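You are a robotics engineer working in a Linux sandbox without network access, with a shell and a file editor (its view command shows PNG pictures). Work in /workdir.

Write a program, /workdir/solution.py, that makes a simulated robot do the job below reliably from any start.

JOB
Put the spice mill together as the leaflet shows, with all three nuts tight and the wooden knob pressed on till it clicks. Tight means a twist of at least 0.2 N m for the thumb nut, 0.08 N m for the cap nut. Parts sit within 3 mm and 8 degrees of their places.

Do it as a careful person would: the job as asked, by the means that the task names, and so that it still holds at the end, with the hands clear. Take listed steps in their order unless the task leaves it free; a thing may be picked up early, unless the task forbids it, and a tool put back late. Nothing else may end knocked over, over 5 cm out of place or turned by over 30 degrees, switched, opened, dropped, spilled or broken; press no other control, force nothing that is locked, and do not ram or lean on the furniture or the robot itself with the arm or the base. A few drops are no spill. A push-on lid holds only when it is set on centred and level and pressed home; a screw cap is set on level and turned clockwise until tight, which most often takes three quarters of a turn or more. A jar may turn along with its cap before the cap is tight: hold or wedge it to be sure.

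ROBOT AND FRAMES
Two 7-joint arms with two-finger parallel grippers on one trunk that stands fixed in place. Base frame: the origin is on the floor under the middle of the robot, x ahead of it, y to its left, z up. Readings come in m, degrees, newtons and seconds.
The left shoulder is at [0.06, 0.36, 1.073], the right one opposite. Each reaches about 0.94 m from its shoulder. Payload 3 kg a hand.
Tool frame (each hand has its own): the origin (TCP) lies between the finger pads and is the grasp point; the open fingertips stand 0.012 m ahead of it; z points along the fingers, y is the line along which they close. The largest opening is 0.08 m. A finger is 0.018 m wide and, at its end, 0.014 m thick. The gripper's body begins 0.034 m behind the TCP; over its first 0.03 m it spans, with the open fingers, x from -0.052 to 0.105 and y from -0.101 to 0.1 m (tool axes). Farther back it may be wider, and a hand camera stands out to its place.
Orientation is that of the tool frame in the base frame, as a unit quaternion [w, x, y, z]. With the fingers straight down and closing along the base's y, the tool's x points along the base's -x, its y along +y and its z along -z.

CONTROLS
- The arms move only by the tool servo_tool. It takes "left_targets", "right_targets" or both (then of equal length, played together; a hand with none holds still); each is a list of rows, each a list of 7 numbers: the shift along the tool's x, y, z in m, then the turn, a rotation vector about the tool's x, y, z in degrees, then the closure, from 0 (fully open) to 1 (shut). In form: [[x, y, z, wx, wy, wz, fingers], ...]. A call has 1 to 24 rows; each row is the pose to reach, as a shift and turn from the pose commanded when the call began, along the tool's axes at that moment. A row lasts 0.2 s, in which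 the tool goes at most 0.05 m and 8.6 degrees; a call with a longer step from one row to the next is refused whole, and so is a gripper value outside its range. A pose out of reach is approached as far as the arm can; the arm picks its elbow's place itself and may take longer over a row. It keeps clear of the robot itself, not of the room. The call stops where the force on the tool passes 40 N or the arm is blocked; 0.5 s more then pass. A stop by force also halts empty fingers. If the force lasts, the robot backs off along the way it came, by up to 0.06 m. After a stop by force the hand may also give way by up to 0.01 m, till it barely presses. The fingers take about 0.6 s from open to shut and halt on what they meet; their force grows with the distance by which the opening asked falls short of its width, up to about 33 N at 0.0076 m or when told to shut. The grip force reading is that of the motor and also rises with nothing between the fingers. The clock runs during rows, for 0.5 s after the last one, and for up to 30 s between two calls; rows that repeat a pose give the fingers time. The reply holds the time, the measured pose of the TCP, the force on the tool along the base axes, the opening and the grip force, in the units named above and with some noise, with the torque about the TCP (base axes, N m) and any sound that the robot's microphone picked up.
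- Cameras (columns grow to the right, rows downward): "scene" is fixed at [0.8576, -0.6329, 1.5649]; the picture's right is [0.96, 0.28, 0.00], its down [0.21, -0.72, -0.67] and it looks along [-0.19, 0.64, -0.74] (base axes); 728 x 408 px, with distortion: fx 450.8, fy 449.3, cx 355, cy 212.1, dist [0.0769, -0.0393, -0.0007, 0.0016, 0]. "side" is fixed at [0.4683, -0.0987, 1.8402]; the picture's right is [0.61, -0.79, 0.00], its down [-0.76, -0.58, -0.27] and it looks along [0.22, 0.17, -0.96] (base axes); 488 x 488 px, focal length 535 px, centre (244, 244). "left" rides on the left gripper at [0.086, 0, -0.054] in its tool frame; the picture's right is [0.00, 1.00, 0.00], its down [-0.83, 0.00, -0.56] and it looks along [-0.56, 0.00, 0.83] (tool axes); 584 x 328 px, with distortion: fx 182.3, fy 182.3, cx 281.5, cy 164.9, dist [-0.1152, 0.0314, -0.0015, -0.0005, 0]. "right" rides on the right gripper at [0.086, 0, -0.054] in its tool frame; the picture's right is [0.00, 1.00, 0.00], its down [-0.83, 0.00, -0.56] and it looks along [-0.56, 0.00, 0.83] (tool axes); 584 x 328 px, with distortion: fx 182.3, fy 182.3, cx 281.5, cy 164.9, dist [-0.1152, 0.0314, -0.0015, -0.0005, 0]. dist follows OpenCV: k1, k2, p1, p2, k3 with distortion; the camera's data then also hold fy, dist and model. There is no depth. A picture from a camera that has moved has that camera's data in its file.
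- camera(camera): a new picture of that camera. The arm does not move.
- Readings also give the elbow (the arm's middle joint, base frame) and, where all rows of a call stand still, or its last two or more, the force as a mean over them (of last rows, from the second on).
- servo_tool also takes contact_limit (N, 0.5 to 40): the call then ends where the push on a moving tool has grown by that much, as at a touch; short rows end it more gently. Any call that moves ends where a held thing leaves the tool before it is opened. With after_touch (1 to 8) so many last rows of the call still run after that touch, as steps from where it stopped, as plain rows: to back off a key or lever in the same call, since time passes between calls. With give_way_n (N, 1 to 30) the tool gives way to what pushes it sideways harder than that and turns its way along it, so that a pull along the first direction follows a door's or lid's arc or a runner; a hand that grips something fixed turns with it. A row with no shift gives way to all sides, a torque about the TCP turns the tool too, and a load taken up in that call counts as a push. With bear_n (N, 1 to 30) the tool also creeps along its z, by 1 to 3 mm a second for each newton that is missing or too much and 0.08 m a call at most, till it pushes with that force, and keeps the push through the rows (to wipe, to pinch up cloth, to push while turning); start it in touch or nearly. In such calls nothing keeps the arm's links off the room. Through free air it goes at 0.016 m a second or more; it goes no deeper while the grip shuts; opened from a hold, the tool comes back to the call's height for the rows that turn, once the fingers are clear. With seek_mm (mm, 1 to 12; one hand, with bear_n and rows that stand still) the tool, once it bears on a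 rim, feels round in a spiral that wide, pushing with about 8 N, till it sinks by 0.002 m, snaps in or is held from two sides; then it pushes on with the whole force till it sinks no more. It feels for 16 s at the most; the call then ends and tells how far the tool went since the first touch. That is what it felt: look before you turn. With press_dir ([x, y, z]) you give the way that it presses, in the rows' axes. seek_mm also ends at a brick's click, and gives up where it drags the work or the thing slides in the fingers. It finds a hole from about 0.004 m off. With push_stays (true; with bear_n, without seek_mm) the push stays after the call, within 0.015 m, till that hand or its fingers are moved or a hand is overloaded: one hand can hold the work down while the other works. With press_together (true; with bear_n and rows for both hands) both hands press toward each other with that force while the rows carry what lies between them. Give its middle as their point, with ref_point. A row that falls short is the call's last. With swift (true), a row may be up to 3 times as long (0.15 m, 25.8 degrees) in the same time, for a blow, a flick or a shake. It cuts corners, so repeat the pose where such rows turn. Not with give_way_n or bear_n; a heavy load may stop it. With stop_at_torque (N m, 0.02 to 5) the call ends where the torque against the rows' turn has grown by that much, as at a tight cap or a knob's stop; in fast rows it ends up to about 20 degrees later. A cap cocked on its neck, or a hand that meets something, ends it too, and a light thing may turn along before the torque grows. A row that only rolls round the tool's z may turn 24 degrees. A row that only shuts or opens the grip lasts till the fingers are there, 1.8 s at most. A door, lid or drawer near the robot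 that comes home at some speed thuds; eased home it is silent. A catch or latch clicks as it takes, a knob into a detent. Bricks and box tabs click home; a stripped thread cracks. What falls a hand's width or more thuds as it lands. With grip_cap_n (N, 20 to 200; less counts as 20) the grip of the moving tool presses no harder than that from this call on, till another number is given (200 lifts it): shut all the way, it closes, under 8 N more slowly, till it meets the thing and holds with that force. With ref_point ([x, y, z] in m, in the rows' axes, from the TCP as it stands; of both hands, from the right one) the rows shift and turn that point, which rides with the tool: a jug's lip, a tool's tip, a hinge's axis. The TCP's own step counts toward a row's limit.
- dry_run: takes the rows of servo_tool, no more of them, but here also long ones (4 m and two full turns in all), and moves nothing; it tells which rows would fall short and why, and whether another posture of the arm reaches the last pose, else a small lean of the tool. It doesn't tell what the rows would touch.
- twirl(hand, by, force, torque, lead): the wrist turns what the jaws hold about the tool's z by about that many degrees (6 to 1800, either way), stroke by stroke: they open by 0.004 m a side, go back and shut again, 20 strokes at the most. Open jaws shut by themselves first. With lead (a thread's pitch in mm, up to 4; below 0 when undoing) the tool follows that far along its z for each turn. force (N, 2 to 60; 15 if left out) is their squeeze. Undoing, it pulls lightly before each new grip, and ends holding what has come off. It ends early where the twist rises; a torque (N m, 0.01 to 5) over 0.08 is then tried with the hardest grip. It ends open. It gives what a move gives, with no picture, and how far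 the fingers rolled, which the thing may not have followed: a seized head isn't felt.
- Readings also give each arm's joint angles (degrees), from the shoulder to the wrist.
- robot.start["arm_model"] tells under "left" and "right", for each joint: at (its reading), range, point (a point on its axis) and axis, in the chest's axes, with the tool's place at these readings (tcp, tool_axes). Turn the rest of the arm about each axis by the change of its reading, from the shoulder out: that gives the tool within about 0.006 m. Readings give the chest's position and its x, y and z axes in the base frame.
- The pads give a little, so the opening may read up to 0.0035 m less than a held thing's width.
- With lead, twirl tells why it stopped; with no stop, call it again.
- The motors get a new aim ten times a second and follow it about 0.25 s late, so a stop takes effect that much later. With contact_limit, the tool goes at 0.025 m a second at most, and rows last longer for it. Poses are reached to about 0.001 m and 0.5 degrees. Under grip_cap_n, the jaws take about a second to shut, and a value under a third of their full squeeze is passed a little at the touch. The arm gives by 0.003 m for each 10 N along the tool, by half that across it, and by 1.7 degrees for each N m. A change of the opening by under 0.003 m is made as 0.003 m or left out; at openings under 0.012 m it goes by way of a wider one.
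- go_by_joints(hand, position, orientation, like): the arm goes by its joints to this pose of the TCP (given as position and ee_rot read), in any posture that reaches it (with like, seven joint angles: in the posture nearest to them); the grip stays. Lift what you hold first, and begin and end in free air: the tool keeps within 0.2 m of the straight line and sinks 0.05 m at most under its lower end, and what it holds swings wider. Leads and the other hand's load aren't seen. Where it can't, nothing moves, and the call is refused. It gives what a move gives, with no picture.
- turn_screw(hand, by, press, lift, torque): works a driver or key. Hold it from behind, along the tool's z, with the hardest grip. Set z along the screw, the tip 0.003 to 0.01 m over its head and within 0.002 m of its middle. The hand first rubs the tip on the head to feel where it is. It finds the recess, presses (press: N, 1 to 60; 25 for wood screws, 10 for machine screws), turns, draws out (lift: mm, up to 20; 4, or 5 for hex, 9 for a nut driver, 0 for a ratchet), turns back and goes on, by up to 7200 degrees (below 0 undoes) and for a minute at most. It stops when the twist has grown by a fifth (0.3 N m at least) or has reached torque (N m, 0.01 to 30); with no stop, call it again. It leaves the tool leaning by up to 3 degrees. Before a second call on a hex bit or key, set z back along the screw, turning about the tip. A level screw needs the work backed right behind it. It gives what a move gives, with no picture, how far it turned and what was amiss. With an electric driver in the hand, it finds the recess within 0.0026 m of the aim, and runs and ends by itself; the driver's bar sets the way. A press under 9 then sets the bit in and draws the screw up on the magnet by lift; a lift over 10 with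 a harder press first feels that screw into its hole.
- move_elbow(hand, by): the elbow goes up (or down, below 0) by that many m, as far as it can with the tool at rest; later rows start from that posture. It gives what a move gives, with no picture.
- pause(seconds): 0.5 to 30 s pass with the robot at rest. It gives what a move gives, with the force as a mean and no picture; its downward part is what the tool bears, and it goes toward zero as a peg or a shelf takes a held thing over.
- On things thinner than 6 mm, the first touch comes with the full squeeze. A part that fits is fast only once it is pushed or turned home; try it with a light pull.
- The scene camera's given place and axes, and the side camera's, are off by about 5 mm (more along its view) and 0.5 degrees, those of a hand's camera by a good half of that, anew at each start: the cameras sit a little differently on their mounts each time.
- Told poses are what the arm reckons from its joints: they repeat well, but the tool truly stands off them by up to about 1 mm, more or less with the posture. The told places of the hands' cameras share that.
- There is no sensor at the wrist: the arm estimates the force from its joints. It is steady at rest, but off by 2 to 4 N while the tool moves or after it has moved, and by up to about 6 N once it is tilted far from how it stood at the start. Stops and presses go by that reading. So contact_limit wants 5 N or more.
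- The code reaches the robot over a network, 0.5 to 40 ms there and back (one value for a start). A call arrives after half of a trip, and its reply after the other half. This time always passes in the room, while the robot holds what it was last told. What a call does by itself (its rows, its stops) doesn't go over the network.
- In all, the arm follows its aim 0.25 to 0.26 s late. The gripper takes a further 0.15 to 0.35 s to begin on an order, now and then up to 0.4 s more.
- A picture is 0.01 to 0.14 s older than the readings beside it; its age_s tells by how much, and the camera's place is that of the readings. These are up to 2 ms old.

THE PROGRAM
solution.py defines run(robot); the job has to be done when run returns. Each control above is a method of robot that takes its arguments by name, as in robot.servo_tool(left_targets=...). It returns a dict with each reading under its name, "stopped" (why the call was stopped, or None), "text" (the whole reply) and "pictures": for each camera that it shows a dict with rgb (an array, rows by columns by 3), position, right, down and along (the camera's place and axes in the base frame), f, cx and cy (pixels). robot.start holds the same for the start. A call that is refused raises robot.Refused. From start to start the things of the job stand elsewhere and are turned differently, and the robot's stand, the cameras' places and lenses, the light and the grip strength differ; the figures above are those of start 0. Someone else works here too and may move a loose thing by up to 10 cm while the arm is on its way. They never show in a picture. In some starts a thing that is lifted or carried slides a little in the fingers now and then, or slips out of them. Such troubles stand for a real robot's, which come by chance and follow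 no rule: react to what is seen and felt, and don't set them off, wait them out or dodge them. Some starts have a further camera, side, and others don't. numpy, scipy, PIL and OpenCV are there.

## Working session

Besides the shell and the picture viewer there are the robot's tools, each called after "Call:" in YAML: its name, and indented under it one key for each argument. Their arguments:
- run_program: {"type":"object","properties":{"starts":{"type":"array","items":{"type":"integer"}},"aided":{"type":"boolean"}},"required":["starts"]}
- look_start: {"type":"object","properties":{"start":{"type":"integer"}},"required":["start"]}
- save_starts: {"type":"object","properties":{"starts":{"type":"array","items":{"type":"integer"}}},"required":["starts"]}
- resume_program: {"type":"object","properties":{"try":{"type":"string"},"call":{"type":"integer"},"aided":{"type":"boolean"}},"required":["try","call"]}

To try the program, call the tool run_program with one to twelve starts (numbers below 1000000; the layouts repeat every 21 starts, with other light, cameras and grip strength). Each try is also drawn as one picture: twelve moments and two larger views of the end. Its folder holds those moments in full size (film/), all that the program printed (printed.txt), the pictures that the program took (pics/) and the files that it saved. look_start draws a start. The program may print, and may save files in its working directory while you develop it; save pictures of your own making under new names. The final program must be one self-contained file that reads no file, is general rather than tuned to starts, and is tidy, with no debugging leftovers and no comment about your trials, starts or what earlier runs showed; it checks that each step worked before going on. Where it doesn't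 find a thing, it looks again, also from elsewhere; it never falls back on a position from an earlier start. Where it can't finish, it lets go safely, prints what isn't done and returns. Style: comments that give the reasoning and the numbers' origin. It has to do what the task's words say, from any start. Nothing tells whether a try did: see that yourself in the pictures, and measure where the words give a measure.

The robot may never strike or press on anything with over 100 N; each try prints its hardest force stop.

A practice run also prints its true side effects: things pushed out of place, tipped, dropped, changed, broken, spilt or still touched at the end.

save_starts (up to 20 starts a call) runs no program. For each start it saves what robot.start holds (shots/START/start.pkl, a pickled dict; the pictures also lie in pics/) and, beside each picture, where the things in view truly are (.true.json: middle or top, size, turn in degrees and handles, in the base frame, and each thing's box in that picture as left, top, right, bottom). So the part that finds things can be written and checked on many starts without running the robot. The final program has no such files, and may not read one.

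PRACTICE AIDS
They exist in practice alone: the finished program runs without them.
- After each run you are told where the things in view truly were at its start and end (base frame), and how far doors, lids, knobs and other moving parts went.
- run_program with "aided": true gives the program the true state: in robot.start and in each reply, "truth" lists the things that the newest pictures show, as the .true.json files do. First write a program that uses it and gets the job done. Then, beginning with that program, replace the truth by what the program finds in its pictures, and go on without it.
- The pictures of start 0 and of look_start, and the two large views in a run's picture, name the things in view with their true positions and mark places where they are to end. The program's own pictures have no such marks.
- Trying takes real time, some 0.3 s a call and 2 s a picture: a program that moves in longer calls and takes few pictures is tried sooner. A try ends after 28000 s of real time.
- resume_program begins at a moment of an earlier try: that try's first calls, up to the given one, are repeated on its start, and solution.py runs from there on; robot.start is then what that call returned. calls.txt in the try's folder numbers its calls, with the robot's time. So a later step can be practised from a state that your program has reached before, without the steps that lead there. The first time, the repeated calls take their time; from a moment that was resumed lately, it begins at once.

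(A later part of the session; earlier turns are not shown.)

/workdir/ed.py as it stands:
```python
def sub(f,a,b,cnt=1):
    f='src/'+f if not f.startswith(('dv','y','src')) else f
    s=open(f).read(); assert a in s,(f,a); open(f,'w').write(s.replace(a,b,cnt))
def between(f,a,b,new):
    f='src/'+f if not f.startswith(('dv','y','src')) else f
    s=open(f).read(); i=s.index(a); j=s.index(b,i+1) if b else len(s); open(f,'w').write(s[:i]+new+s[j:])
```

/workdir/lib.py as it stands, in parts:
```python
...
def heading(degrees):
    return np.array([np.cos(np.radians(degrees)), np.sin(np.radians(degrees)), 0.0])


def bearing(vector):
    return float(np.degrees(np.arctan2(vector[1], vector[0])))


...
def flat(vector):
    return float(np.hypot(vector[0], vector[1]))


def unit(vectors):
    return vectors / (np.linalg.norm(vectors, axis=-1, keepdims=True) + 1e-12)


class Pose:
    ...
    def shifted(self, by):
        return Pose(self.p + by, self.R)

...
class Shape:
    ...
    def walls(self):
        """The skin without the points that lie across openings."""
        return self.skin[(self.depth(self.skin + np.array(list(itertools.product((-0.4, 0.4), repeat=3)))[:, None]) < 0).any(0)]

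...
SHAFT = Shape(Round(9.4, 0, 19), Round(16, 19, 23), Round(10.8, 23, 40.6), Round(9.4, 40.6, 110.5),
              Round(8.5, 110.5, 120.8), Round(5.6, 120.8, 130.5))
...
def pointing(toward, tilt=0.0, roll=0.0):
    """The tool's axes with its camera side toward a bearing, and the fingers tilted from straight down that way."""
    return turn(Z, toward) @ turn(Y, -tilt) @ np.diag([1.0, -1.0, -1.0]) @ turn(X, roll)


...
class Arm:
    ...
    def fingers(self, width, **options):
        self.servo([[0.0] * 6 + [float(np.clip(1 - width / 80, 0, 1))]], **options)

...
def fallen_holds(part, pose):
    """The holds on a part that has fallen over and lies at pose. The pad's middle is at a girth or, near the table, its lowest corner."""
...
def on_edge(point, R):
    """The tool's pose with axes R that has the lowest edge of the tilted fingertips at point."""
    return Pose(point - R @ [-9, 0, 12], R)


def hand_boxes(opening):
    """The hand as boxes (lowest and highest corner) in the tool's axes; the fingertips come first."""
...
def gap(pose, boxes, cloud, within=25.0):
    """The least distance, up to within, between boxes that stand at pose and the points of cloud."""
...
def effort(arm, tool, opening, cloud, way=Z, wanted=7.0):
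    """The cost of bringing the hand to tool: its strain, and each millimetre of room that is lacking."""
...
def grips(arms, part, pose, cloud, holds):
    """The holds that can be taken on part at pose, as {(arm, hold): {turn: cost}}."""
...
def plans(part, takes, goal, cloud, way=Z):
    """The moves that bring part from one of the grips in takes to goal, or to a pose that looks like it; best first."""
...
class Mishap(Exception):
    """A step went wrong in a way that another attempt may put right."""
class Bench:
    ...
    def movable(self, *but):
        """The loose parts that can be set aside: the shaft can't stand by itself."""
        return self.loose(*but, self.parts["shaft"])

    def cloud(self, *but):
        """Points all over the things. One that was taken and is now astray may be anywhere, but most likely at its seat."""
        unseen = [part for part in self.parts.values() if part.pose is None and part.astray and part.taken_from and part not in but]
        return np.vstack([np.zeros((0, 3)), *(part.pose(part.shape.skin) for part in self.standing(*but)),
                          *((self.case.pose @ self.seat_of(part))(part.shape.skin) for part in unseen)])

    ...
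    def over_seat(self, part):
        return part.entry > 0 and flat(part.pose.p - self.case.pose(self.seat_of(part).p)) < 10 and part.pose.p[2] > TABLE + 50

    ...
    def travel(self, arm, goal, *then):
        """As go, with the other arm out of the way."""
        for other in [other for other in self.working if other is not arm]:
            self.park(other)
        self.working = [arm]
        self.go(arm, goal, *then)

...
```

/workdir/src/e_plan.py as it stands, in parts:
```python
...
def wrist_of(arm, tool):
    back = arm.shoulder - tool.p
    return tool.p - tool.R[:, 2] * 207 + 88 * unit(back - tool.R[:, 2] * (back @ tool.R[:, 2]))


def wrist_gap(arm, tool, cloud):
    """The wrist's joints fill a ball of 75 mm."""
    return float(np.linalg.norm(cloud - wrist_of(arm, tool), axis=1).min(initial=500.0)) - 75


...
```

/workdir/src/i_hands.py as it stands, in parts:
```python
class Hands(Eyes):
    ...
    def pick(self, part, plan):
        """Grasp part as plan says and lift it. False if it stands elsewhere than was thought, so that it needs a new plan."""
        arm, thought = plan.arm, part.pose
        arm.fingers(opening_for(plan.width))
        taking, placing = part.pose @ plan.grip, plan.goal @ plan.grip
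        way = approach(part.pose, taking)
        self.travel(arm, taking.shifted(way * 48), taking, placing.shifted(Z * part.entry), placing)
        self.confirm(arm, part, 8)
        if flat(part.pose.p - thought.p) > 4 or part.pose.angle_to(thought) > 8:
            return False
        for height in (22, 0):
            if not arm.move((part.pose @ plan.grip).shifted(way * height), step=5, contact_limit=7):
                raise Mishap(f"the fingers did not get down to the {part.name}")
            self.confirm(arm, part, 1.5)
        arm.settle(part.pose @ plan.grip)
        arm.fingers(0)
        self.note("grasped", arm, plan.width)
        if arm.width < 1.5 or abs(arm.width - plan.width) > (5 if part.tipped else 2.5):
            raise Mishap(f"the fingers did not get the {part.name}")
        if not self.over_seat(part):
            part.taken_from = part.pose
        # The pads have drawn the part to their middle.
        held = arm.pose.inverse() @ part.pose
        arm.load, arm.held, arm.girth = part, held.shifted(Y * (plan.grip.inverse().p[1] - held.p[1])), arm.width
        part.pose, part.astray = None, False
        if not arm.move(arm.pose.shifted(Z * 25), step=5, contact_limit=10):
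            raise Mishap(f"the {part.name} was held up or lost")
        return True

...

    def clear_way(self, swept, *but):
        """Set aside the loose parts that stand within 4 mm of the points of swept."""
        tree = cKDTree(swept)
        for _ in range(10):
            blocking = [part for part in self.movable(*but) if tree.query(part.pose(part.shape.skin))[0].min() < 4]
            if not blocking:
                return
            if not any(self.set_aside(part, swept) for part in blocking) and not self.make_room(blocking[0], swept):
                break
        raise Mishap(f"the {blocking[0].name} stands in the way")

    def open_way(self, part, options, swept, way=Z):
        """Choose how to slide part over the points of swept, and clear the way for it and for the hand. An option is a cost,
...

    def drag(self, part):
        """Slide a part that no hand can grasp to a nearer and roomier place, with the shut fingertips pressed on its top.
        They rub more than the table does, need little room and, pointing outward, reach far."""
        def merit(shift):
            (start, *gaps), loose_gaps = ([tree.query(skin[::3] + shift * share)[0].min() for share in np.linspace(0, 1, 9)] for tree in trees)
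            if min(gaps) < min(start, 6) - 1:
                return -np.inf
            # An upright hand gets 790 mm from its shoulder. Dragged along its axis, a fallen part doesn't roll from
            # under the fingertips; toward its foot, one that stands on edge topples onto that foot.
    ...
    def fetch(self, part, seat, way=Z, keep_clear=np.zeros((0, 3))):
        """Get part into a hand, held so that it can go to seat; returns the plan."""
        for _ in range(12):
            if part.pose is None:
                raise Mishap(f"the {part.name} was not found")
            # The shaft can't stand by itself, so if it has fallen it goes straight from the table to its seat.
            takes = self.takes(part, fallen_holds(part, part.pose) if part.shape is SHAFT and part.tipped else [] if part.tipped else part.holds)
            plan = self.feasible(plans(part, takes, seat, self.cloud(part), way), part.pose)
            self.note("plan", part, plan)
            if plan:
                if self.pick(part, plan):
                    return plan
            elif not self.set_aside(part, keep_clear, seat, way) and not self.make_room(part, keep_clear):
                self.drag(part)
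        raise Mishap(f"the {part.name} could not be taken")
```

```bash
cd /workdir && ls runs/038_start124/pics | grep -E "^18[0-9].*png"; python3 - <<'EOF'
import cv2,numpy as np
a=cv2.imread('runs/038_start124/pics/184_scene.png'); b=cv2.imread('runs/038_start124/pics/184_side.png') 
import glob
if b is None:
    f=[f for f in sorted(glob.glob('runs/038_start124/pics/18*left.png'))]; b=cv2.imread(f[-1])
a=cv2.resize(a,None,fx=1.5,fy=1.5); b=cv2.resize(b,None,fx=a.shape[0]/b.shape[0]*0.6,fy=a.shape[0]/b.shape[0]*0.6)
b=np.vstack([b,np.zeros((a.shape[0]-b.shape[0],b.shape[1],3),np.uint8)])
cv2.imwrite('tmp/o.png',np.hstack([a,b]))
EOF
```

```text
182_left.png
183_left.png
184_scene.png
185_side.png[ WARN:0@0.017] global loadsave.cpp:275 findDecoder imread_('runs/038_start124/pics/184_side.png'): can't open/read file: check file path/integrity
```

View /workdir/tmp/o.png

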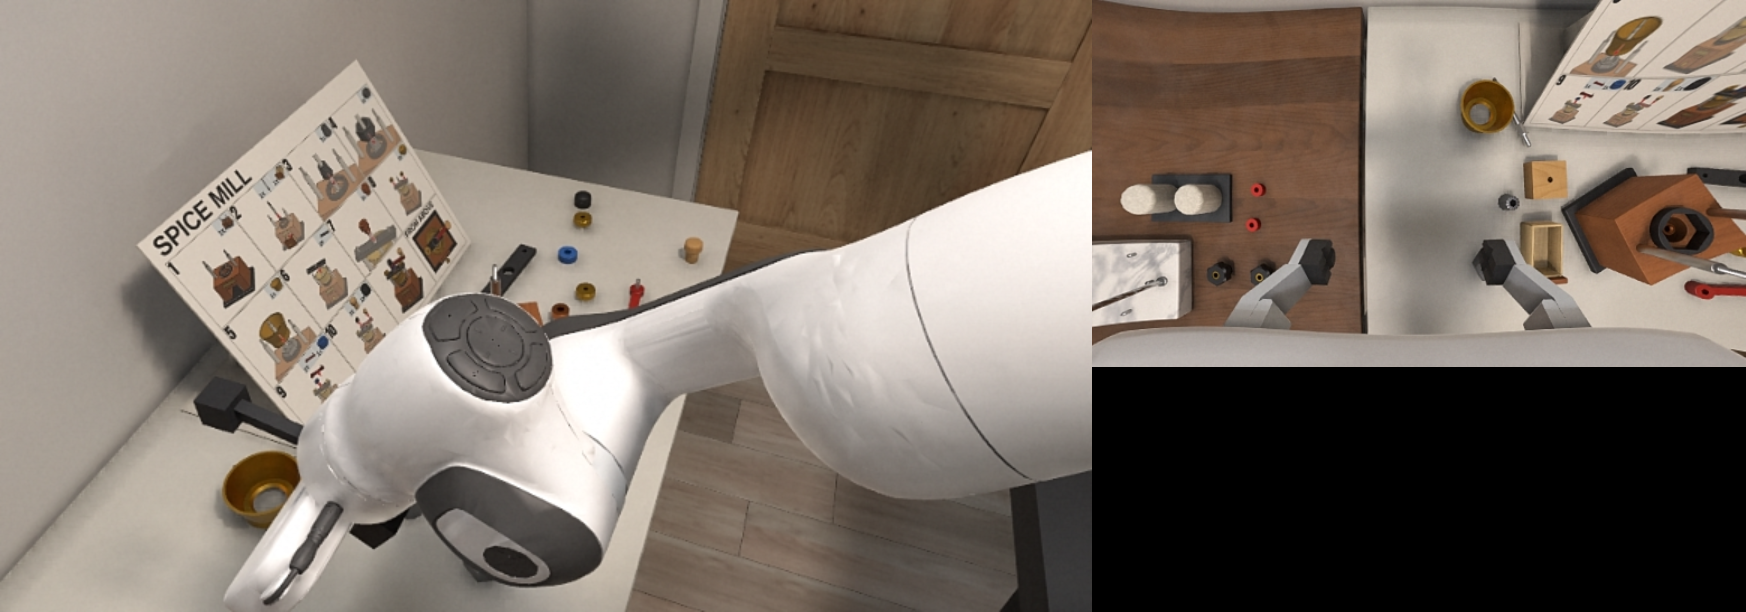

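```bash
cd /workdir && cat > e_.py <<'EOF'
from ed import *
sub('e_plan.py','''    """The wrist's joints fill a ball of 75 mm."""
    return float(np.linalg.norm(cloud - wrist_of(arm, tool), axis=1).min(initial=500.0)) - 75''','''    """The wrist's joints fill a ball of 75 mm, and the forearm joins them from the side, up to 125 mm from its middle."""
    wrist = wrist_of(arm, tool)
    side = 70 * unit(np.cross(wrist - arm.shoulder, Z))
    return min(float(np.linalg.norm(cloud - middle, axis=1).min(initial=500.0)) - radius
               for middle, radius in ((wrist, 75), (wrist + side, 55), (wrist - side, 55)))''')
EOF
python3 e_.py && ./mk.sh && (timeout 570 python3 sim.py 0 0 0 1 2 3 4 5 6 7 8 9 10 > o1.txt 2>&1 &  timeout 570 python3 sim.py 0 0 11 12 13 14 15 16 17 18 19 20 > o2.txt 2>&1; wait); cut -c1-230 o1.txt o2.txt
```

```text
0/0 ok 34s 
1/0 ok 35s (crank>(609,240) y-59)
2/0 ok 33s 
3/0 ok 39s (bridge>None) (way bridge right 0 c1/1) (thumb nut>(630,160) y-34) (drag bridge right [-94. -34.])
4/0 ok 40s (way case right 56 c1/1) (draw 27) (crank>(653,-69) y-80) (bridge>None) (way bridge right 0 c0/0) (spacer>(690,-230) y-95) (drag bridge right [-30. -52.])
5/0 ok 48s (crank>(626,156) y-85) (bridge>(675,235) y-158)
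6/0 ok 47s (bridge>None) (way bridge right 0 c1/1) (bush>(645,40) y-84) (thumb nut>(630,115) y-90) (drag bridge right [-77. -64.]) (bridge>(810,-155) y37)
7/0 ok 53s (way case right 56 cinf/0) (drawer>(605,221) y-60) (draw 21) (bridge>None) (way bridge right 0 c0/0) (bush>(630,115) y-138) (thumb nut>(645,190) y-68) (drag bridge right [-94. -34.]) (bridge>(765,-140) y-54)
8/0 ok 39s (bush>(630,-20) y-74)
9/0 ok 36s 
10/0 ok 42s (way case right 56 c1/1) (draw 27) (crank>(658,-79) y-132)
11/0 ok 36s (way case right 56 c2/0) (draw 27)
12/0 ok 65s (cone>(630,130) y-117) (bridge>(780,-95) y-175) (bush>(705,-125) y-45)
13/0 ok 49s (way case right 56 c2/1) (draw 9) (cone>None) (hopper>(675,265) y-88) [cone cost 13] (bridge>None) (way bridge right 0 c5/3) (spacer>(645,130) y-73) (thumb nut>(765,-305) y-76) (drag bridge right [-77. -64.])
14/0 ok 34s 
15/0 ok 43s (way case left 56 c1/1) (draw 24) (bridge>(675,-200) y6)
16/0 ok 67s (way case left 56 c1/1) (draw 39) (bridge>None) (way bridge right 0 c0/0) (second thumb nut>(645,-20) y-51) (drag bridge right [-56. -21.]) (bridge>(630,175) y-3)
17/0 ok 32s 
18/0 ok 51s (way case right 56 cinf/0) (drawer>(606,219) y-56) (bush>(675,-125) y-134) (draw 12) (bridge>None) (way bridge right 0 c1/1) (spacer>(675,-50) y-54) (cap nut>(630,25) y-71) (drag bridge right [-77. -64.])
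19/0 ok 40s (way case left 56 c1/1) (draw 36) (bridge>(675,-260) y-58)
20/0 ok 43s (cone>(810,355) y-22) (bridge>None) (way bridge right 0 c0/0) (spacer>(630,115) y-32) (drag bridge right [-60.   0.])
```

```bash
cd /workdir && cat > e_.py <<'EOF'
from ed import *
between('i_hands.py','    def drag(self, part):','        arm.fingers(0)\n        self.travel(arm, (part.pose @ touch).shifted(Z * 45), part','''    def dragging(self, part, shift, seat, fixed):
        """The merit of sliding part by shift, among the points of fixed and the loose parts."""
        skin, axis, pose = part.pose(part.shape.walls[::3]), part.pose.R[:, 2], part.pose.shifted(shift)
        swept, tree = [skin + shift * share for share in np.linspace(0, 1.1, 12)], cKDTree(fixed)
        start, *gaps = (tree.query(points)[0].min() for points in swept)
        if min(gaps) < min(start, 6) - 1:
            return -np.inf
        # It should come to be graspable, best of all straight for its seat, or else nearer and into the open.
        takes, middle = grips(self.arms, part, pose.shifted(-5 * unit(shift)), fixed, [*part.holds, *fallen_holds(part, pose)]), pose(part.shape.middle)
        gain = 60 * bool(takes) + 25 * bool(plans(part, takes, seat, fixed)) + 0.3 * min(gaps[-1], 90)
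        loss = 0.5 * max(min(flat(middle - arm.shoulder) for arm in self.arms) - 760, 0) + 100 * (self.ground.find_simplex(middle[:2]) < 0)
        # Dragged along its axis, a fallen part doesn't roll from under the fingertips, and one that stands on edge topples.
        loss += 0.2 * flat(shift) + 0.7 * abs(shift @ np.cross(Z, axis)) + 0.1 * shift @ axis
        return gain - loss - 25 * len(self.in_way(np.vstack(swept), part))

    def drag(self, part, seat):
        """Slide a part that no hand can grasp to a better place, with the shut fingertips pressed on its top.
        They rub more than the table does, need little room and, pointing outward, reach far."""
        skin, fixed = part.pose(part.shape.walls), self.cloud(part, *self.movable())
        top = skin[np.argmax(skin[:, 2] - np.hypot(*(skin - part.pose(part.shape.middle))[:, :2].T))]
        touches = [on_edge(top, pointing(toward, tilt)) for toward in range(0, 360, 20) for tilt in (15, 35, 50, 60)]
        touches = [(arm, touch) for touch in touches if gap(touch.shifted(Z * 5), hand_boxes(0), skin) > 1
                   for arm in self.arms if effort(arm, touch, 0, fixed) < np.inf]
        shifts = [heading(bearing(part.pose.R[:, 2]) + way) * by for way in range(0, 360, 20) for by in (25, 45, 70, 100, 140) if touches]
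        merits = np.array([self.dragging(part, shift, seat, fixed) for shift in shifts])
        for shift in (shifts[index] for index in np.argsort(-merits)[:15] if merits[index] > -np.inf):
            options = [(0, arm, 0, [touch.shifted(shift * share) for share in (0, 0.5, 1)]) for arm, touch in touches]
            if any(all(effort(arm, pose, 0, fixed) < np.inf for pose in poses) for _, arm, _, poses in options):
                break
        else:
            raise Mishap(f"no hand can get at the {part.name}")
        arm, _, touch = self.open_way(part, options, np.vstack([skin + shift * share for share in np.linspace(0, 1.1, 12)]))
''')
sub('i_hands.py','''                self.drag(part)
''','''                if self.over_seat(part) or part.shape is SHAFT and not part.tipped:
                    break
                self.drag(part, seat)
''')
sub('i_hands.py','''    def clear_way(self, swept, *but):
        """Set aside the loose parts that stand within 4 mm of the points of swept."""
        tree = cKDTree(swept)
        for _ in range(10):
            blocking = [part for part in self.movable(*but) if tree.query(part.pose(part.shape.skin))[0].min() < 4]
''','''    def in_way(self, swept, *but):
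        """The loose parts that stand within 4 mm of the points of swept."""
        tree = cKDTree(swept)
        return [part for part in self.movable(*but) if tree.query(part.pose(part.shape.skin), distance_upper_bound=4)[0].min() < 4]

    def clear_way(self, swept, *but):
        """Set aside the loose parts that are in the way of the points of swept."""
        for _ in range(10):
            blocking = self.in_way(swept, *but)
''')
EOF
python3 e_.py && ./mk.sh && (timeout 570 python3 sim.py 0 0 3 4 6 7 > o1.txt 2>&1 &  timeout 570 python3 sim.py 0 0 13 16 18 20 > o2.txt 2>&1; wait); cut -c1-260 o1.txt o2.txt
```

```text
3/0 ok 37s (bridge>None) (way bridge right 0 c1/1) (drag bridge right [-45.  -0.])
4/0 ok 50s (way case right 56 c1/1) (draw 27) (crank>(653,-69) y-80) (bridge>None) (way bridge right 0 c0/0) (drag bridge right [-22. -39.]) [bridge cost 16]
6/0 ok 33s (bridge>None) (way bridge right 0 c1/1) (drag bridge right [-23.  -9.]) [bridge cost 15]
7/0 ok 43s (way case right 56 cinf/0) (drawer>(605,221) y-60) (draw 21) (bridge>None) (way bridge right 0 c0/0) (drag bridge right [-23. -39.]) (bridge>(810,-125) y166) [bridge cost 15]
13/0 ok 54s (way case right 56 c2/1) (draw 9) (cone>None) (hopper>(675,265) y-88) [cone cost 13] (bridge>None) (way bridge right 0 c2/2) (spacer>(705,-155) y-93) (drag bridge right [-50. -87.])
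16/0 ok 53s (way case left 56 c1/1) (draw 39) (bridge>None) (way bridge right 0 c0/0) (drag bridge right [-34. -29.]) (bridge>(630,175) y-3)
18/0 ok 43s (way case right 56 cinf/0) (drawer>(606,219) y-56) (bush>(675,-125) y-134) (draw 12) (bridge>None) (way bridge right 0 c1/1) (drag bridge right [-42. -15.])
20/0 ok 48s (cone>(810,355) y-22) (bridge>None) (way bridge right 0 c0/0) (drag bridge right [-42. -15.])
```

```bash
cd /workdir && cat > e_.py <<'EOF'
from ed import *
sub('i_hands.py','''25 * bool(plans(part, takes, seat, fixed)) + 0.3''','''max([0, *(40 - 2 * plan.cost for plan in plans(part, takes, seat, fixed))]) + 0.3''')
EOF
python3 e_.py && ./mk.sh && (timeout 570 python3 sim.py 0 0 4 6 7 > o1.txt 2>&1 &  timeout 570 python3 land.py 1 1,10,20,33,36,49,75 > o2.txt 2>&1; wait); cut -c1-260 o1.txt o2.txt; cat lib.py dv.py y1.py > solution.py
```

```text
4/0 ok 46s (way case right 56 c1/1) (draw 27) (crank>(653,-69) y-80) (bridge>None) (way bridge right 0 c0/0) (drag bridge right [-22. -39.]) [bridge cost 16]
6/0 ok 30s (bridge>None) (way bridge right 0 c1/1) (drag bridge right [-23.  -9.]) [bridge cost 15]
7/0 ok 40s (way case right 56 cinf/0) (drawer>(605,221) y-60) (draw 21) (bridge>None) (way bridge right 0 c0/0) (drag bridge right [-23. -39.]) (bridge>(810,-125) y166) [bridge cost 15]
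ok 1/1 L10 hopper lean 74 at (905,320) case (-214,207) 32s (hopper>None) (way hopper left 0 c0/0) (drag hopper left [-70.   6.]) (hopper>None) (way hopper left 0 c0/0) (drag hopper left [-45.   4.]) (hopper>None) (way hopper left 0 c0/0) (drag hopper left [-26
FAIL 10/1 L19 shaft lean 92 at (885,218) case (-45,176) 83s (shaft>None) (way shaft left 0 c7/5) (hopper>(660,220) y-54) (drag shaft left [-2. 25.]) (shaft>None) (way shaft left 0 c3/3) (drag shaft left [-2. 25.]) (shaft>None) (way shaft left 0 c3/3) (drag sha
ok 20/1 L3 bridge lean 90 at (880,-139) case (166,186) 4s (bridge>None) (way bridge right 0 c0/0) (drag bridge right [  2. -70.])
ok 33/1 L4 drawer lean 90 at (660,229) case (-188,-50) 21s (crank>(651,-70) y-77) (drawer>None) (way drawer right 0 c0/0) (drag drawer right [-24.   7.]) [drawer cost 40] (drawer>(644,227) y-61 lean90) (drawer>(609,148) y-59)
ok 36/1 L1 second thumb nut lean 90 at (945,-282) case (345,200) 29s (second thumb nut>None) (way second thumb nut right 0 c2/2) (drag second thumb nut right [-90. -43.]) [second thumb nut cost 18] (second thumb nut>(691,-126) y150)
ok 49/1 L1 bridge lean 90 at (861,-174) case (242,109) 28s (bridge>None) (way bridge right 0 c0/0) (drag bridge right [-23.  -9.]) (bridge>None) (way bridge right 0 c0/0) (drag bridge right [-25.  -2.]) (bridge>None) (way bridge right 0 c0/0) (drag bridge righ
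ok 75/1 L18 drawer lean 90 at (661,175) case (-73,-130) 12s (drawer>None) (way drawer right 0 c0/0) (drag drawer right [-34.  29.])
```

Call:
run_program:
  starts: [129,130,131,132,133,137,138,139,142,144,145,146]
  aided: true

```text
start 129: the program ran to its end; ended at 1179 s after 968 calls; force stops 0; side effects: none; picture: runs/039_start129/film.png
truly, at the start (base frame, m): mill case middle [0.743, 0.07, 0.82], turned -105.0 degrees; spice drawer middle [0.69, 0.24, 0.761], turned -88.0 degrees; mill shaft middle [0.858, 0.214, 0.813], turned -84.0 degrees; cone burr middle [0.739, 0.315, 0.752], turned -69.0 degrees; ring burr middle [0.621, 0.35, 0.75], turned -125.0 degrees; brass hopper middle [0.844, 0.392, 0.761], turned -109.0 degrees; iron bridge middle [0.881, -0.144, 0.745], turned -89.0 degrees; bronze bush middle [0.831, -0.064, 0.75], turned -103.0 degrees; spacer ring middle [0.782, -0.083, 0.746], turned -78.0 degrees; crank arm middle [0.684, -0.118, 0.753], turned -74.0 degrees; thumb nut middle [0.799, -0.246, 0.748], turned -104.0 degrees; thumb nut middle [0.741, -0.211, 0.748], turned -112.0 degrees; cap nut middle [0.783, -0.297, 0.751], turned -72.0 degrees; wooden knob middle [0.606, -0.109, 0.757], turned -52.0 degrees
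truly, at the end (base frame, m): mill case middle [0.743, 0.07, 0.82], turned -105.0 degrees; spice drawer middle [0.72, 0.076, 0.775], turned -105.0 degrees; mill shaft middle [0.743, 0.07, 0.866], turned -95.0 degrees; cone burr middle [0.743, 0.07, 0.836], turned 25.0 degrees; brass hopper middle [0.744, 0.07, 0.858], turned -131.0 degrees; iron bridge middle [0.742, 0.07, 0.885], turned -105.0 degrees; bronze bush middle [0.795, -0.11, 0.75], turned 70.0 degrees; spacer ring middle [0.782, -0.083, 0.746], turned -78.0 degrees; crank arm middle [0.684, -0.118, 0.753], turned -74.0 degrees; thumb nut middle [0.631, 0.16, 0.748], turned -35.0 degrees; thumb nut middle [0.741, -0.211, 0.748], turned -112.0 degrees; cap nut middle [0.783, -0.297, 0.751], turned -72.0 degrees; wooden knob middle [0.606, -0.109, 0.757], turned -52.0 degrees; star knob middle [0.67, 0.695, 0.751], turned -90.0 degrees
not done: mount the bush; mount the thumb nut; mount the second thumb nut; tighten the second thumb nut; tighten the thumb nut; mount the spacer; mount the crank; mount the cap nut; tighten the cap nut; turn the crank along the bridge; set the knob on; press the knob home; check the crank's turn | mishaps 10

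start 130: the program ran to its end; ended at 1515 s after 690 calls; force stops 0; side effects: none; picture: runs/039_start130/film.png
truly, at the start (base frame, m): mill case middle [0.781, 0.046, 0.82], turned -77.0 degrees; spice drawer middle [0.625, 0.243, 0.761], turned -98.0 degrees; mill shaft middle [0.783, 0.222, 0.813], turned -73.0 degrees; cone burr middle [0.743, 0.308, 0.752], turned -103.0 degrees; ring burr middle [0.636, 0.344, 0.75], turned -124.0 degrees; brass hopper middle [0.904, 0.304, 0.761], turned -94.0 degrees; iron bridge middle [0.837, -0.152, 0.745], turned -76.0 degrees; bronze bush middle [0.756, -0.101, 0.75], turned -107.0 degrees; spacer ring middle [0.761, -0.155, 0.746], turned -105.0 degrees; crank arm middle [0.661, -0.038, 0.753], turned -79.0 degrees; thumb nut middle [0.777, -0.223, 0.748], turned -108.0 degrees; thumb nut middle [0.813, -0.312, 0.748], turned -85.0 degrees; cap nut middle [0.899, -0.299, 0.751], turned -82.0 degrees; wooden knob middle [0.714, -0.3, 0.757], turned -122.0 degrees; shaft holder middle [0.783, 0.222, 0.753], turned -73.0 degrees
truly, at the end (base frame, m): mill case middle [0.758, 0.049, 0.82], turned -79.0 degrees; spice drawer middle [0.735, 0.045, 0.775], turned -79.0 degrees; mill shaft middle [0.759, 0.049, 0.866], turned -80.0 degrees; cone burr middle [0.758, 0.049, 0.836], turned -141.0 degrees; ring burr middle [0.758, 0.049, 0.834], turned 161.0 degrees; brass hopper middle [0.759, 0.05, 0.858], turned -116.0 degrees; iron bridge middle [0.758, 0.049, 0.885], turned 101.0 degrees; bronze bush middle [0.759, 0.049, 0.89], turned -124.0 degrees; spacer ring middle [0.759, 0.049, 0.906], turned -80.0 degrees; crank arm middle [0.766, 0.008, 0.924], turned -81.0 degrees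; thumb nut middle [0.767, 0.0, 0.897], turned -87.0 degrees; thumb nut middle [0.748, 0.098, 0.897], turned -61.0 degrees; cap nut middle [0.759, 0.049, 0.933], turned -20.0 degrees; wooden knob middle [0.773, -0.036, 0.937], turned -102.0 degrees; star knob middle [0.67, 0.695, 0.751], turned -90.0 degrees; shaft holder middle [0.784, 0.222, 0.753], turned -73.0 degrees
the spice mill is put together | mishaps 0

start 131: the program ran to its end; ended at 1717 s after 902 calls; force stops 0; side effects: none; picture: runs/039_start131/film.png
truly, at the start (base frame, m): mill case middle [0.753, 0.057, 0.82], turned -62.0 degrees; spice drawer middle [0.71, 0.221, 0.761], turned -78.0 degrees; mill shaft middle [0.82, 0.206, 0.813], turned -84.0 degrees; cone burr middle [0.786, 0.339, 0.752], turned -98.0 degrees; ring burr middle [0.687, 0.362, 0.75], turned -66.0 degrees; brass hopper middle [0.923, 0.3, 0.761], turned -82.0 degrees; iron bridge middle [0.824, -0.135, 0.745], turned -97.0 degrees; bronze bush middle [0.698, -0.092, 0.75], turned -70.0 degrees; spacer ring middle [0.761, -0.154, 0.746], turned -90.0 degrees; crank arm middle [0.593, -0.068, 0.753], turned -84.0 degrees; thumb nut middle [0.725, -0.216, 0.748], turned -115.0 degrees; thumb nut middle [0.779, -0.279, 0.748], turned -67.0 degrees; cap nut middle [0.727, -0.298, 0.751], turned -105.0 degrees; wooden knob middle [0.661, -0.181, 0.757], turned -62.0 degrees; shaft holder middle [0.82, 0.206, 0.753], turned -84.0 degrees
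truly, at the end (base frame, m): mill case middle [0.748, 0.058, 0.82], turned -62.0 degrees; spice drawer middle [0.727, 0.047, 0.775], turned -62.0 degrees; mill shaft middle [0.748, 0.059, 0.866], turned -123.0 degrees; cone burr middle [0.748, 0.058, 0.836], turned 177.0 degrees; brass hopper middle [0.748, 0.057, 0.858], turned -73.0 degrees; iron bridge middle [0.748, 0.058, 0.885], turned -62.0 degrees; bronze bush middle [0.749, 0.058, 0.89], turned -67.0 degrees; spacer ring middle [0.748, 0.059, 0.906], turned -67.0 degrees; crank arm middle [0.767, 0.022, 0.924], turned -63.0 degrees; thumb nut middle [0.771, 0.014, 0.897], turned -128.0 degrees; thumb nut middle [0.724, 0.102, 0.897], turned -54.0 degrees; cap nut middle [0.749, 0.059, 0.933], turned -86.0 degrees; wooden knob middle [0.787, -0.017, 0.937], turned -70.0 degrees; star knob middle [0.67, 0.695, 0.751], turned -90.0 degrees
the spice mill is put together | mishaps 1

start 132: the program ran to its end; ended at 1523 s after 734 calls; force stops 0; side effects: none; picture: runs/039_start132/film.png
truly, at the start (base frame, m): mill case middle [0.777, 0.089, 0.82], turned -90.0 degrees; spice drawer middle [0.662, 0.221, 0.761], turned -85.0 degrees; mill shaft middle [0.776, 0.228, 0.813], turned -83.0 degrees; cone burr middle [0.758, 0.311, 0.752], turned -67.0 degrees; ring burr middle [0.709, 0.404, 0.75], turned -92.0 degrees; brass hopper middle [0.9, 0.318, 0.761], turned -89.0 degrees; iron bridge middle [0.857, -0.1, 0.745], turned -103.0 degrees; bronze bush middle [0.786, -0.108, 0.75], turned -94.0 degrees; spacer ring middle [0.731, -0.034, 0.746], turned -121.0 degrees; crank arm middle [0.708, -0.131, 0.753], turned -101.0 degrees; thumb nut middle [0.792, -0.202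, 0.748], turned -110.0 degrees; thumb nut middle [0.857, -0.308, 0.748], turned -66.0 degrees; cap nut middle [0.717, -0.232, 0.751], turned -94.0 degrees; wooden knob middle [0.779, -0.283, 0.757], turned -108.0 degrees
truly, at the end (base frame, m): mill case middle [0.777, 0.089, 0.82], turned -90.0 degrees; spice drawer middle [0.753, 0.089, 0.775], turned -90.0 degrees; mill shaft middle [0.776, 0.089, 0.866], turned -150.0 degrees; cone burr middle [0.776, 0.089, 0.836], turned -93.0 degrees; ring burr middle [0.777, 0.089, 0.834], turned -150.0 degrees; brass hopper middle [0.777, 0.088, 0.858], turned -95.0 degrees; iron bridge middle [0.777, 0.088, 0.885], turned -89.0 degrees; bronze bush middle [0.776, 0.089, 0.89], turned -76.0 degrees; spacer ring middle [0.775, 0.089, 0.906], turned -137.0 degrees; crank arm middle [0.775, 0.047, 0.924], turned -90.0 degrees; thumb nut middle [0.776, 0.139, 0.897], turned -113.0 degrees; thumb nut middle [0.777, 0.039, 0.897], turned -33.0 degrees; cap nut middle [0.775, 0.088, 0.933], turned -56.0 degrees; wooden knob middle [0.775, 0.003, 0.937], turned -79.0 degrees; shaft holder middle [0.776, 0.228, 0.753], turned -83.0 degrees; star knob middle [0.67, 0.695, 0.751], turned -90.0 degrees
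the spice mill is put together | mishaps 1

start 133: the program ran to its end; ended at 1558 s after 746 calls; force stops 1, the hardest at 40 N; side effects: none; picture: runs/039_start133/film.png
truly, at the start (base frame, m): mill case middle [0.804, 0.091, 0.82], turned -88.0 degrees; spice drawer middle [0.648, 0.158, 0.761], turned -100.0 degrees; mill shaft middle [0.811, 0.232, 0.813], turned -64.0 degrees; cone burr middle [0.741, 0.319, 0.752], turned -102.0 degrees; ring burr middle [0.689, 0.374, 0.75], turned -90.0 degrees; brass hopper middle [0.841, 0.363, 0.761], turned -89.0 degrees; iron bridge middle [0.848, -0.106, 0.745], turned -94.0 degrees; bronze bush middle [0.784, -0.06, 0.75], turned -78.0 degrees; spacer ring middle [0.686, -0.107, 0.746], turned -117.0 degrees; crank arm middle [0.622, -0.004, 0.753], turned -70.0 degrees; thumb nut middle [0.789, -0.205, 0.748], turned -108.0 degrees; thumb nut middle [0.825, -0.329, 0.748], turned -62.0 degrees; cap nut middle [0.777, -0.273, 0.751], turned -110.0 degrees; wooden knob middle [0.677, -0.219, 0.757], turned -120.0 degrees; shaft holder middle [0.811, 0.232, 0.753], turned -64.0 degrees
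truly, at the end (base frame, m): mill case middle [0.788, 0.091, 0.82], turned -91.0 degrees; spice drawer middle [0.765, 0.091, 0.775], turned -91.0 degrees; mill shaft middle [0.789, 0.091, 0.866], turned -153.0 degrees; cone burr middle [0.788, 0.091, 0.836], turned 149.0 degrees; ring burr middle [0.789, 0.091, 0.834], turned -152.0 degrees; brass hopper middle [0.789, 0.09, 0.858], turned -108.0 degrees; iron bridge middle [0.789, 0.092, 0.885], turned 88.0 degrees; bronze bush middle [0.789, 0.091, 0.89], turned -106.0 degrees; spacer ring middle [0.789, 0.091, 0.906], turned -85.0 degrees; crank arm middle [0.787, 0.05, 0.924], turned -93.0 degrees; thumb nut middle [0.787, 0.041, 0.897], turned -133.0 degrees; thumb nut middle [0.789, 0.141, 0.897], turned -66.0 degrees; cap nut middle [0.789, 0.091, 0.933], turned -107.0 degrees; wooden knob middle [0.785, 0.006, 0.937], turned -94.0 degrees; star knob middle [0.67, 0.695, 0.751], turned -90.0 degrees; shaft holder middle [0.811, 0.232, 0.753], turned -64.0 degrees
the spice mill is put together | mishaps 0

start 137: the program ran to its end; ended at 1518 s after 760 calls; force stops 0; side effects: none; picture: runs/039_start137/film.png
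truly, at the start (base frame, m): mill case middle [0.795, 0.034, 0.82], turned -101.0 degrees; spice drawer middle [0.677, 0.175, 0.761], turned -91.0 degrees; mill shaft middle [0.856, 0.184, 0.813], turned -81.0 degrees; cone burr middle [0.648, 0.342, 0.752], turned -113.0 degrees; ring burr middle [0.771, 0.251, 0.75], turned -78.0 degrees; brass hopper middle [0.899, 0.317, 0.761], turned -88.0 degrees; iron bridge middle [0.837, -0.158, 0.745], turned -109.0 degrees; bronze bush middle [0.711, -0.089, 0.75], turned -93.0 degrees; spacer ring middle [0.666, -0.156, 0.746], turned -117.0 degrees; crank arm middle [0.628, -0.062, 0.753], turned -111.0 degrees; thumb nut middle [0.764, -0.213, 0.748], turned -101.0 degrees; thumb nut middle [0.845, -0.332, 0.748], turned -89.0 degrees; cap nut middle [0.763, -0.284, 0.751], turned -60.0 degrees; wooden knob middle [0.677, -0.229, 0.757], turned -95.0 degrees; shaft holder middle [0.856, 0.184, 0.753], turned -81.0 degrees
truly, at the end (base frame, m): mill case middle [0.771, 0.038, 0.82], turned -104.0 degrees; spice drawer middle [0.748, 0.043, 0.775], turned -104.0 degrees; mill shaft middle [0.771, 0.038, 0.866], turned -163.0 degrees; cone burr middle [0.771, 0.038, 0.836], turned 77.0 degrees; ring burr middle [0.772, 0.037, 0.834], turned -104.0 degrees; brass hopper middle [0.772, 0.037, 0.858], turned -100.0 degrees; iron bridge middle [0.772, 0.037, 0.885], turned -104.0 degrees; bronze bush middle [0.772, 0.038, 0.89], turned -123.0 degrees; spacer ring middle [0.772, 0.038, 0.906], turned -103.0 degrees; crank arm middle [0.762, -0.003, 0.924], turned -102.0 degrees; thumb nut middle [0.759, -0.011, 0.897], turned -101.0 degrees; thumb nut middle [0.784, 0.086, 0.897], turned -97.0 degrees; cap nut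 middle [0.772, 0.038, 0.933], turned -94.0 degrees; wooden knob middle [0.753, -0.046, 0.937], turned -94.0 degrees; star knob middle [0.67, 0.695, 0.751], turned -90.0 degrees
the spice mill is put together | mishaps 1

start 138: the program ran to its end; ended at 1862 s after 1044 calls; force stops 0; side effects: none; picture: runs/039_start138/film.png
truly, at the start (base frame, m): mill case middle [0.758, 0.096, 0.82], turned -81.0 degrees; spice drawer middle [0.68, 0.249, 0.761], turned -93.0 degrees; mill shaft middle [0.807, 0.235, 0.813], turned -112.0 degrees; cone burr middle [0.754, 0.332, 0.752], turned -117.0 degrees; ring burr middle [0.688, 0.324, 0.75], turned -88.0 degrees; brass hopper middle [0.837, 0.358, 0.761], turned -87.0 degrees; iron bridge middle [0.829, -0.134, 0.745], turned -96.0 degrees; bronze bush middle [0.874, -0.036, 0.75], turned -125.0 degrees; spacer ring middle [0.707, -0.038, 0.746], turned -114.0 degrees; crank arm middle [0.613, -0.043, 0.753], turned -80.0 degrees; thumb nut middle [0.716, -0.226, 0.748], turned -71.0 degrees; thumb nut middle [0.798, -0.294, 0.748], turned -125.0 degrees; cap nut middle [0.782, -0.239, 0.751], turned -59.0 degrees; wooden knob middle [0.627, -0.163, 0.757], turned -73.0 degrees
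truly, at the end (base frame, m): mill case middle [0.758, 0.096, 0.82], turned -81.0 degrees; spice drawer middle [0.734, 0.093, 0.775], turned -81.0 degrees; mill shaft middle [0.758, 0.097, 0.866], turned -83.0 degrees; cone burr middle [0.758, 0.096, 0.836], turned 98.0 degrees; ring burr middle [0.757, 0.096, 0.834], turned -141.0 degrees; brass hopper middle [0.757, 0.095, 0.858], turned -97.0 degrees; iron bridge middle [0.758, 0.096, 0.885], turned -82.0 degrees; bronze bush middle [0.758, 0.097, 0.89], turned -157.0 degrees; spacer ring middle [0.758, 0.097, 0.906], turned -97.0 degrees; crank arm middle [0.763, 0.056, 0.924], turned -83.0 degrees; thumb nut middle [0.765, 0.046, 0.897], turned -66.0 degrees; thumb nut middle [0.75, 0.145, 0.897], turned -113.0 degrees; cap nut middle [0.758, 0.097, 0.933], turned 34.0 degrees; wooden knob middle [0.768, 0.012, 0.937], turned -69.0 degrees; star knob middle [0.67, 0.695, 0.751], turned -90.0 degrees; shaft holder middle [0.807, 0.234, 0.753], turned -112.0 degrees
the spice mill is put together | mishaps 3

start 139: the program ran to its end; ended at 1682 s after 830 calls; force stops 0; side effects: none; picture: runs/039_start139/film.png
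truly, at the start (base frame, m): mill case middle [0.792, 0.06, 0.82], turned -117.0 degrees; spice drawer middle [0.623, 0.253, 0.761], turned -78.0 degrees; mill shaft middle [0.834, 0.25, 0.813], turned -109.0 degrees; cone burr middle [0.815, 0.323, 0.752], turned -103.0 degrees; ring burr middle [0.669, 0.393, 0.75], turned -118.0 degrees; brass hopper middle [0.777, 0.404, 0.761], turned -88.0 degrees; iron bridge middle [0.855, -0.119, 0.745], turned -75.0 degrees; bronze bush middle [0.749, -0.092, 0.75], turned -60.0 degrees; spacer ring middle [0.795, -0.157, 0.746], turned -93.0 degrees; crank arm middle [0.631, 0.009, 0.753], turned -100.0 degrees; thumb nut middle [0.762, -0.226, 0.748], turned -96.0 degrees; thumb nut middle [0.687, -0.315, 0.748], turned -75.0 degrees; cap nut middle [0.83, -0.295, 0.751], turned -127.0 degrees; wooden knob middle [0.675, -0.23, 0.757], turned -111.0 degrees; shaft holder middle [0.834, 0.25, 0.753], turned -109.0 degrees
truly, at the end (base frame, m): mill case middle [0.785, 0.06, 0.82], turned -118.0 degrees; spice drawer middle [0.764, 0.071, 0.775], turned -118.0 degrees; mill shaft middle [0.785, 0.061, 0.866], turned -119.0 degrees; cone burr middle [0.785, 0.061, 0.836], turned -57.0 degrees; ring burr middle [0.785, 0.061, 0.834], turned 2.0 degrees; brass hopper middle [0.785, 0.06, 0.858], turned -127.0 degrees; iron bridge middle [0.785, 0.061, 0.885], turned 62.0 degrees; bronze bush middle [0.785, 0.061, 0.89], turned -13.0 degrees; spacer ring middle [0.786, 0.061, 0.906], turned -65.0 degrees; crank arm middle [0.766, 0.025, 0.924], turned -119.0 degrees; thumb nut middle [0.762, 0.016, 0.897], turned -81.0 degrees; thumb nut middle [0.808, 0.105, 0.897], turned -43.0 degrees; cap nut middle [0.786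, 0.061, 0.933], turned -90.0 degrees; wooden knob middle [0.745, -0.014, 0.937], turned -112.0 degrees; star knob middle [0.67, 0.695, 0.751], turned -90.0 degrees; shaft holder middle [0.834, 0.25, 0.753], turned -109.0 degrees
the spice mill is put together | mishaps 2

start 142: the program ran to its end; ended at 1733 s after 860 calls; force stops 1, the hardest at 40 N; side effects: none; picture: runs/039_start142/film.png
truly, at the start (base frame, m): mill case middle [0.79, 0.061, 0.82], turned -60.0 degrees; spice drawer middle [0.703, 0.255, 0.761], turned -120.0 degrees; mill shaft middle [0.849, 0.224, 0.813], turned -89.0 degrees; cone burr middle [0.759, 0.364, 0.752], turned -101.0 degrees; ring burr middle [0.682, 0.372, 0.75], turned -124.0 degrees; brass hopper middle [0.86, 0.39, 0.761], turned -82.0 degrees; iron bridge middle [0.848, -0.149, 0.745], turned -83.0 degrees; bronze bush middle [0.679, -0.092, 0.75], turned -62.0 degrees; spacer ring middle [0.714, -0.151, 0.746], turned -99.0 degrees; crank arm middle [0.602, -0.118, 0.753], turned -76.0 degrees; thumb nut middle [0.713, -0.269, 0.748], turned -113.0 degrees; thumb nut middle [0.781, -0.218, 0.748], turned -71.0 degrees; cap nut middle [0.896, -0.272, 0.751], turned -60.0 degrees; wooden knob middle [0.659, -0.159, 0.757], turned -102.0 degrees; shaft holder middle [0.849, 0.224, 0.753], turned -89.0 degrees
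truly, at the end (base frame, m): mill case middle [0.753, 0.072, 0.82], turned -62.0 degrees; spice drawer middle [0.732, 0.061, 0.775], turned -62.0 degrees; mill shaft middle [0.753, 0.073, 0.866], turned -123.0 degrees; cone burr middle [0.753, 0.073, 0.836], turned 179.0 degrees; ring burr middle [0.753, 0.072, 0.834], turned 177.0 degrees; brass hopper middle [0.753, 0.072, 0.858], turned -125.0 degrees; iron bridge middle [0.753, 0.072, 0.885], turned -62.0 degrees; bronze bush middle [0.753, 0.073, 0.89], turned -15.0 degrees; spacer ring middle [0.753, 0.074, 0.906], turned -71.0 degrees; crank arm middle [0.772, 0.037, 0.924], turned -62.0 degrees; thumb nut middle [0.776, 0.028, 0.897], turned -47.0 degrees; thumb nut middle [0.729, 0.116, 0.897], turned -68.0 degrees; cap nut middle [0.752, 0.074, 0.933], turned -33.0 degrees; wooden knob middle [0.792, -0.002, 0.938], turned -72.0 degrees; star knob middle [0.67, 0.695, 0.751], turned -90.0 degrees
the spice mill is put together | mishaps 2

start 144: the program ran to its end; ended at 1575 s after 790 calls; force stops 0; side effects: none; picture: runs/039_start144/film.png
truly, at the start (base frame, m): mill case middle [0.796, 0.084, 0.82], turned -96.0 degrees; spice drawer middle [0.642, 0.16, 0.761], turned -117.0 degrees; mill shaft middle [0.815, 0.225, 0.813], turned -124.0 degrees; cone burr middle [0.799, 0.363, 0.752], turned -84.0 degrees; ring burr middle [0.723, 0.395, 0.75], turned -65.0 degrees; brass hopper middle [0.929, 0.363, 0.761], turned -74.0 degrees; iron bridge middle [0.851, -0.103, 0.745], turned -91.0 degrees; bronze bush middle [0.654, 0.055, 0.75], turned -124.0 degrees; spacer ring middle [0.769, -0.085, 0.746], turned -54.0 degrees; crank arm middle [0.601, -0.086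, 0.753], turned -85.0 degrees; thumb nut middle [0.716, -0.273, 0.748], turned -69.0 degrees; thumb nut middle [0.7, -0.329, 0.748], turned -86.0 degrees; cap nut middle [0.778, -0.215, 0.751], turned -91.0 degrees; wooden knob middle [0.612, -0.209, 0.757], turned -127.0 degrees; shaft holder middle [0.815, 0.225, 0.753], turned -124.0 degrees
truly, at the end (base frame, m): mill case middle [0.789, 0.084, 0.82], turned -97.0 degrees; spice drawer middle [0.766, 0.087, 0.775], turned -97.0 degrees; mill shaft middle [0.789, 0.084, 0.866], turned -97.0 degrees; cone burr middle [0.789, 0.084, 0.836], turned -157.0 degrees; ring burr middle [0.789, 0.084, 0.834], turned -157.0 degrees; brass hopper middle [0.789, 0.084, 0.858], turned -98.0 degrees; iron bridge middle [0.789, 0.084, 0.885], turned -97.0 degrees; bronze bush middle [0.789, 0.084, 0.89], turned -110.0 degrees; spacer ring middle [0.79, 0.084, 0.906], turned -28.0 degrees; crank arm middle [0.784, 0.043, 0.924], turned -97.0 degrees; thumb nut middle [0.783, 0.035, 0.897], turned -60.0 degrees; thumb nut middle [0.795, 0.134, 0.897], turned -61.0 degrees; cap nut middle [0.79, 0.084, 0.933], turned -49.0 degrees; wooden knob middle [0.779, -0.001, 0.937], turned -124.0 degrees; star knob middle [0.67, 0.695, 0.751], turned -90.0 degrees; shaft holder middle [0.815, 0.225, 0.753], turned -124.0 degrees
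the spice mill is put together | mishaps 1

start 145: the program ran to its end; ended at 1920 s after 1077 calls; force stops 1, the hardest at 40 N; side effects: none; picture: runs/039_start145/film.png
truly, at the start (base frame, m): mill case middle [0.793, 0.077, 0.82], turned -60.0 degrees; spice drawer middle [0.705, 0.232, 0.761], turned -89.0 degrees; mill shaft middle [0.83, 0.222, 0.813], turned -88.0 degrees; cone burr middle [0.793, 0.285, 0.752], turned -82.0 degrees; ring burr middle [0.691, 0.317, 0.75], turned -123.0 degrees; brass hopper middle [0.939, 0.329, 0.761], turned -64.0 degrees; iron bridge middle [0.83, -0.116, 0.745], turned -97.0 degrees; bronze bush middle [0.732, -0.053, 0.75], turned -96.0 degrees; spacer ring middle [0.762, -0.181, 0.746], turned -89.0 degrees; crank arm middle [0.643, -0.096, 0.753], turned -84.0 degrees; thumb nut middle [0.713, -0.108, 0.748], turned -84.0 degrees; thumb nut middle [0.765, -0.266, 0.748], turned -62.0 degrees; cap nut middle [0.78, -0.317, 0.751], turned -113.0 degrees; wooden knob middle [0.591, -0.236, 0.757], turned -66.0 degrees; shaft holder middle [0.83, 0.222, 0.753], turned -88.0 degrees
truly, at the end (base frame, m): mill case middle [0.76, 0.087, 0.82], turned -60.0 degrees; spice drawer middle [0.74, 0.075, 0.775], turned -60.0 degrees; mill shaft middle [0.76, 0.088, 0.866], turned -114.0 degrees; cone burr middle [0.76, 0.087, 0.836], turned 6.0 degrees; brass hopper middle [0.76, 0.088, 0.858], turned -67.0 degrees; iron bridge middle [0.76, 0.087, 0.885], turned -60.0 degrees; bronze bush middle [0.76, 0.088, 0.89], turned -75.0 degrees; spacer ring middle [0.76, 0.088, 0.906], turned -58.0 degrees; crank arm middle [0.78, 0.052, 0.924], turned -61.0 degrees; thumb nut middle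 [0.785, 0.043, 0.897], turned -98.0 degrees; thumb nut middle [0.735, 0.13, 0.897], turned -33.0 degrees; cap nut middle [0.76, 0.089, 0.933], turned -85.0 degrees; wooden knob middle [0.801, 0.013, 0.938], turned -7.0 degrees; star knob middle [0.67, 0.695, 0.751], turned -90.0 degrees
the spice mill is put together | mishaps 2

start 146: the program ran to its end; ended at 1578 s after 758 calls; force stops 0; side effects: none; picture: runs/039_start146/film.png
truly, at the start (base frame, m): mill case middle [0.774, 0.083, 0.82], turned -100.0 degrees; spice drawer middle [0.637, 0.235, 0.761], turned -104.0 degrees; mill shaft middle [0.776, 0.254, 0.813], turned -82.0 degrees; cone burr middle [0.85, 0.28, 0.752], turned -76.0 degrees; ring burr middle [0.637, 0.381, 0.75], turned -102.0 degrees; brass hopper middle [0.938, 0.359, 0.761], turned -109.0 degrees; iron bridge middle [0.831, -0.149, 0.745], turned -70.0 degrees; bronze bush middle [0.695, -0.104, 0.75], turned -118.0 degrees; spacer ring middle [0.74, -0.167, 0.746], turned -52.0 degrees; crank arm middle [0.631, -0.001, 0.753], turned -122.0 degrees; thumb nut middle [0.71, -0.229, 0.748], turned -86.0 degrees; thumb nut middle [0.766, -0.282, 0.748], turned -99.0 degrees; cap nut middle [0.906, -0.214, 0.751], turned -59.0 degrees; wooden knob middle [0.631, -0.136, 0.757], turned -79.0 degrees; shaft holder middle [0.776, 0.254, 0.753], turned -82.0 degrees
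truly, at the end (base frame, m): mill case middle [0.774, 0.083, 0.82], turned -101.0 degrees; spice drawer middle [0.751, 0.088, 0.775], turned -101.0 degrees; mill shaft middle [0.774, 0.084, 0.866], turned -162.0 degrees; cone burr middle [0.774, 0.084, 0.836], turned -102.0 degrees; ring burr middle [0.774, 0.084, 0.834], turned -161.0 degrees; brass hopper middle [0.775, 0.083, 0.858], turned -127.0 degrees; iron bridge middle [0.774, 0.083, 0.885], turned -101.0 degrees; bronze bush middle [0.774, 0.084, 0.89], turned -119.0 degrees; spacer ring middle [0.775, 0.084, 0.906], turned -20.0 degrees; crank arm middle [0.766, 0.043, 0.924], turned -101.0 degrees; thumb nut middle [0.765, 0.034, 0.897], turned -93.0 degrees; thumb nut middle [0.783, 0.133, 0.897], turned -50.0 degrees; cap nut middle [0.774, 0.084, 0.933], turned -101.0 degrees; wooden knob middle [0.758, 0.0, 0.937], turned -68.0 degrees; shaft holder middle [0.776, 0.254, 0.753], turned -82.0 degrees; star knob middle [0.67, 0.695, 0.751], turned -90.0 degrees
the spice mill is put together | mishaps 1
```

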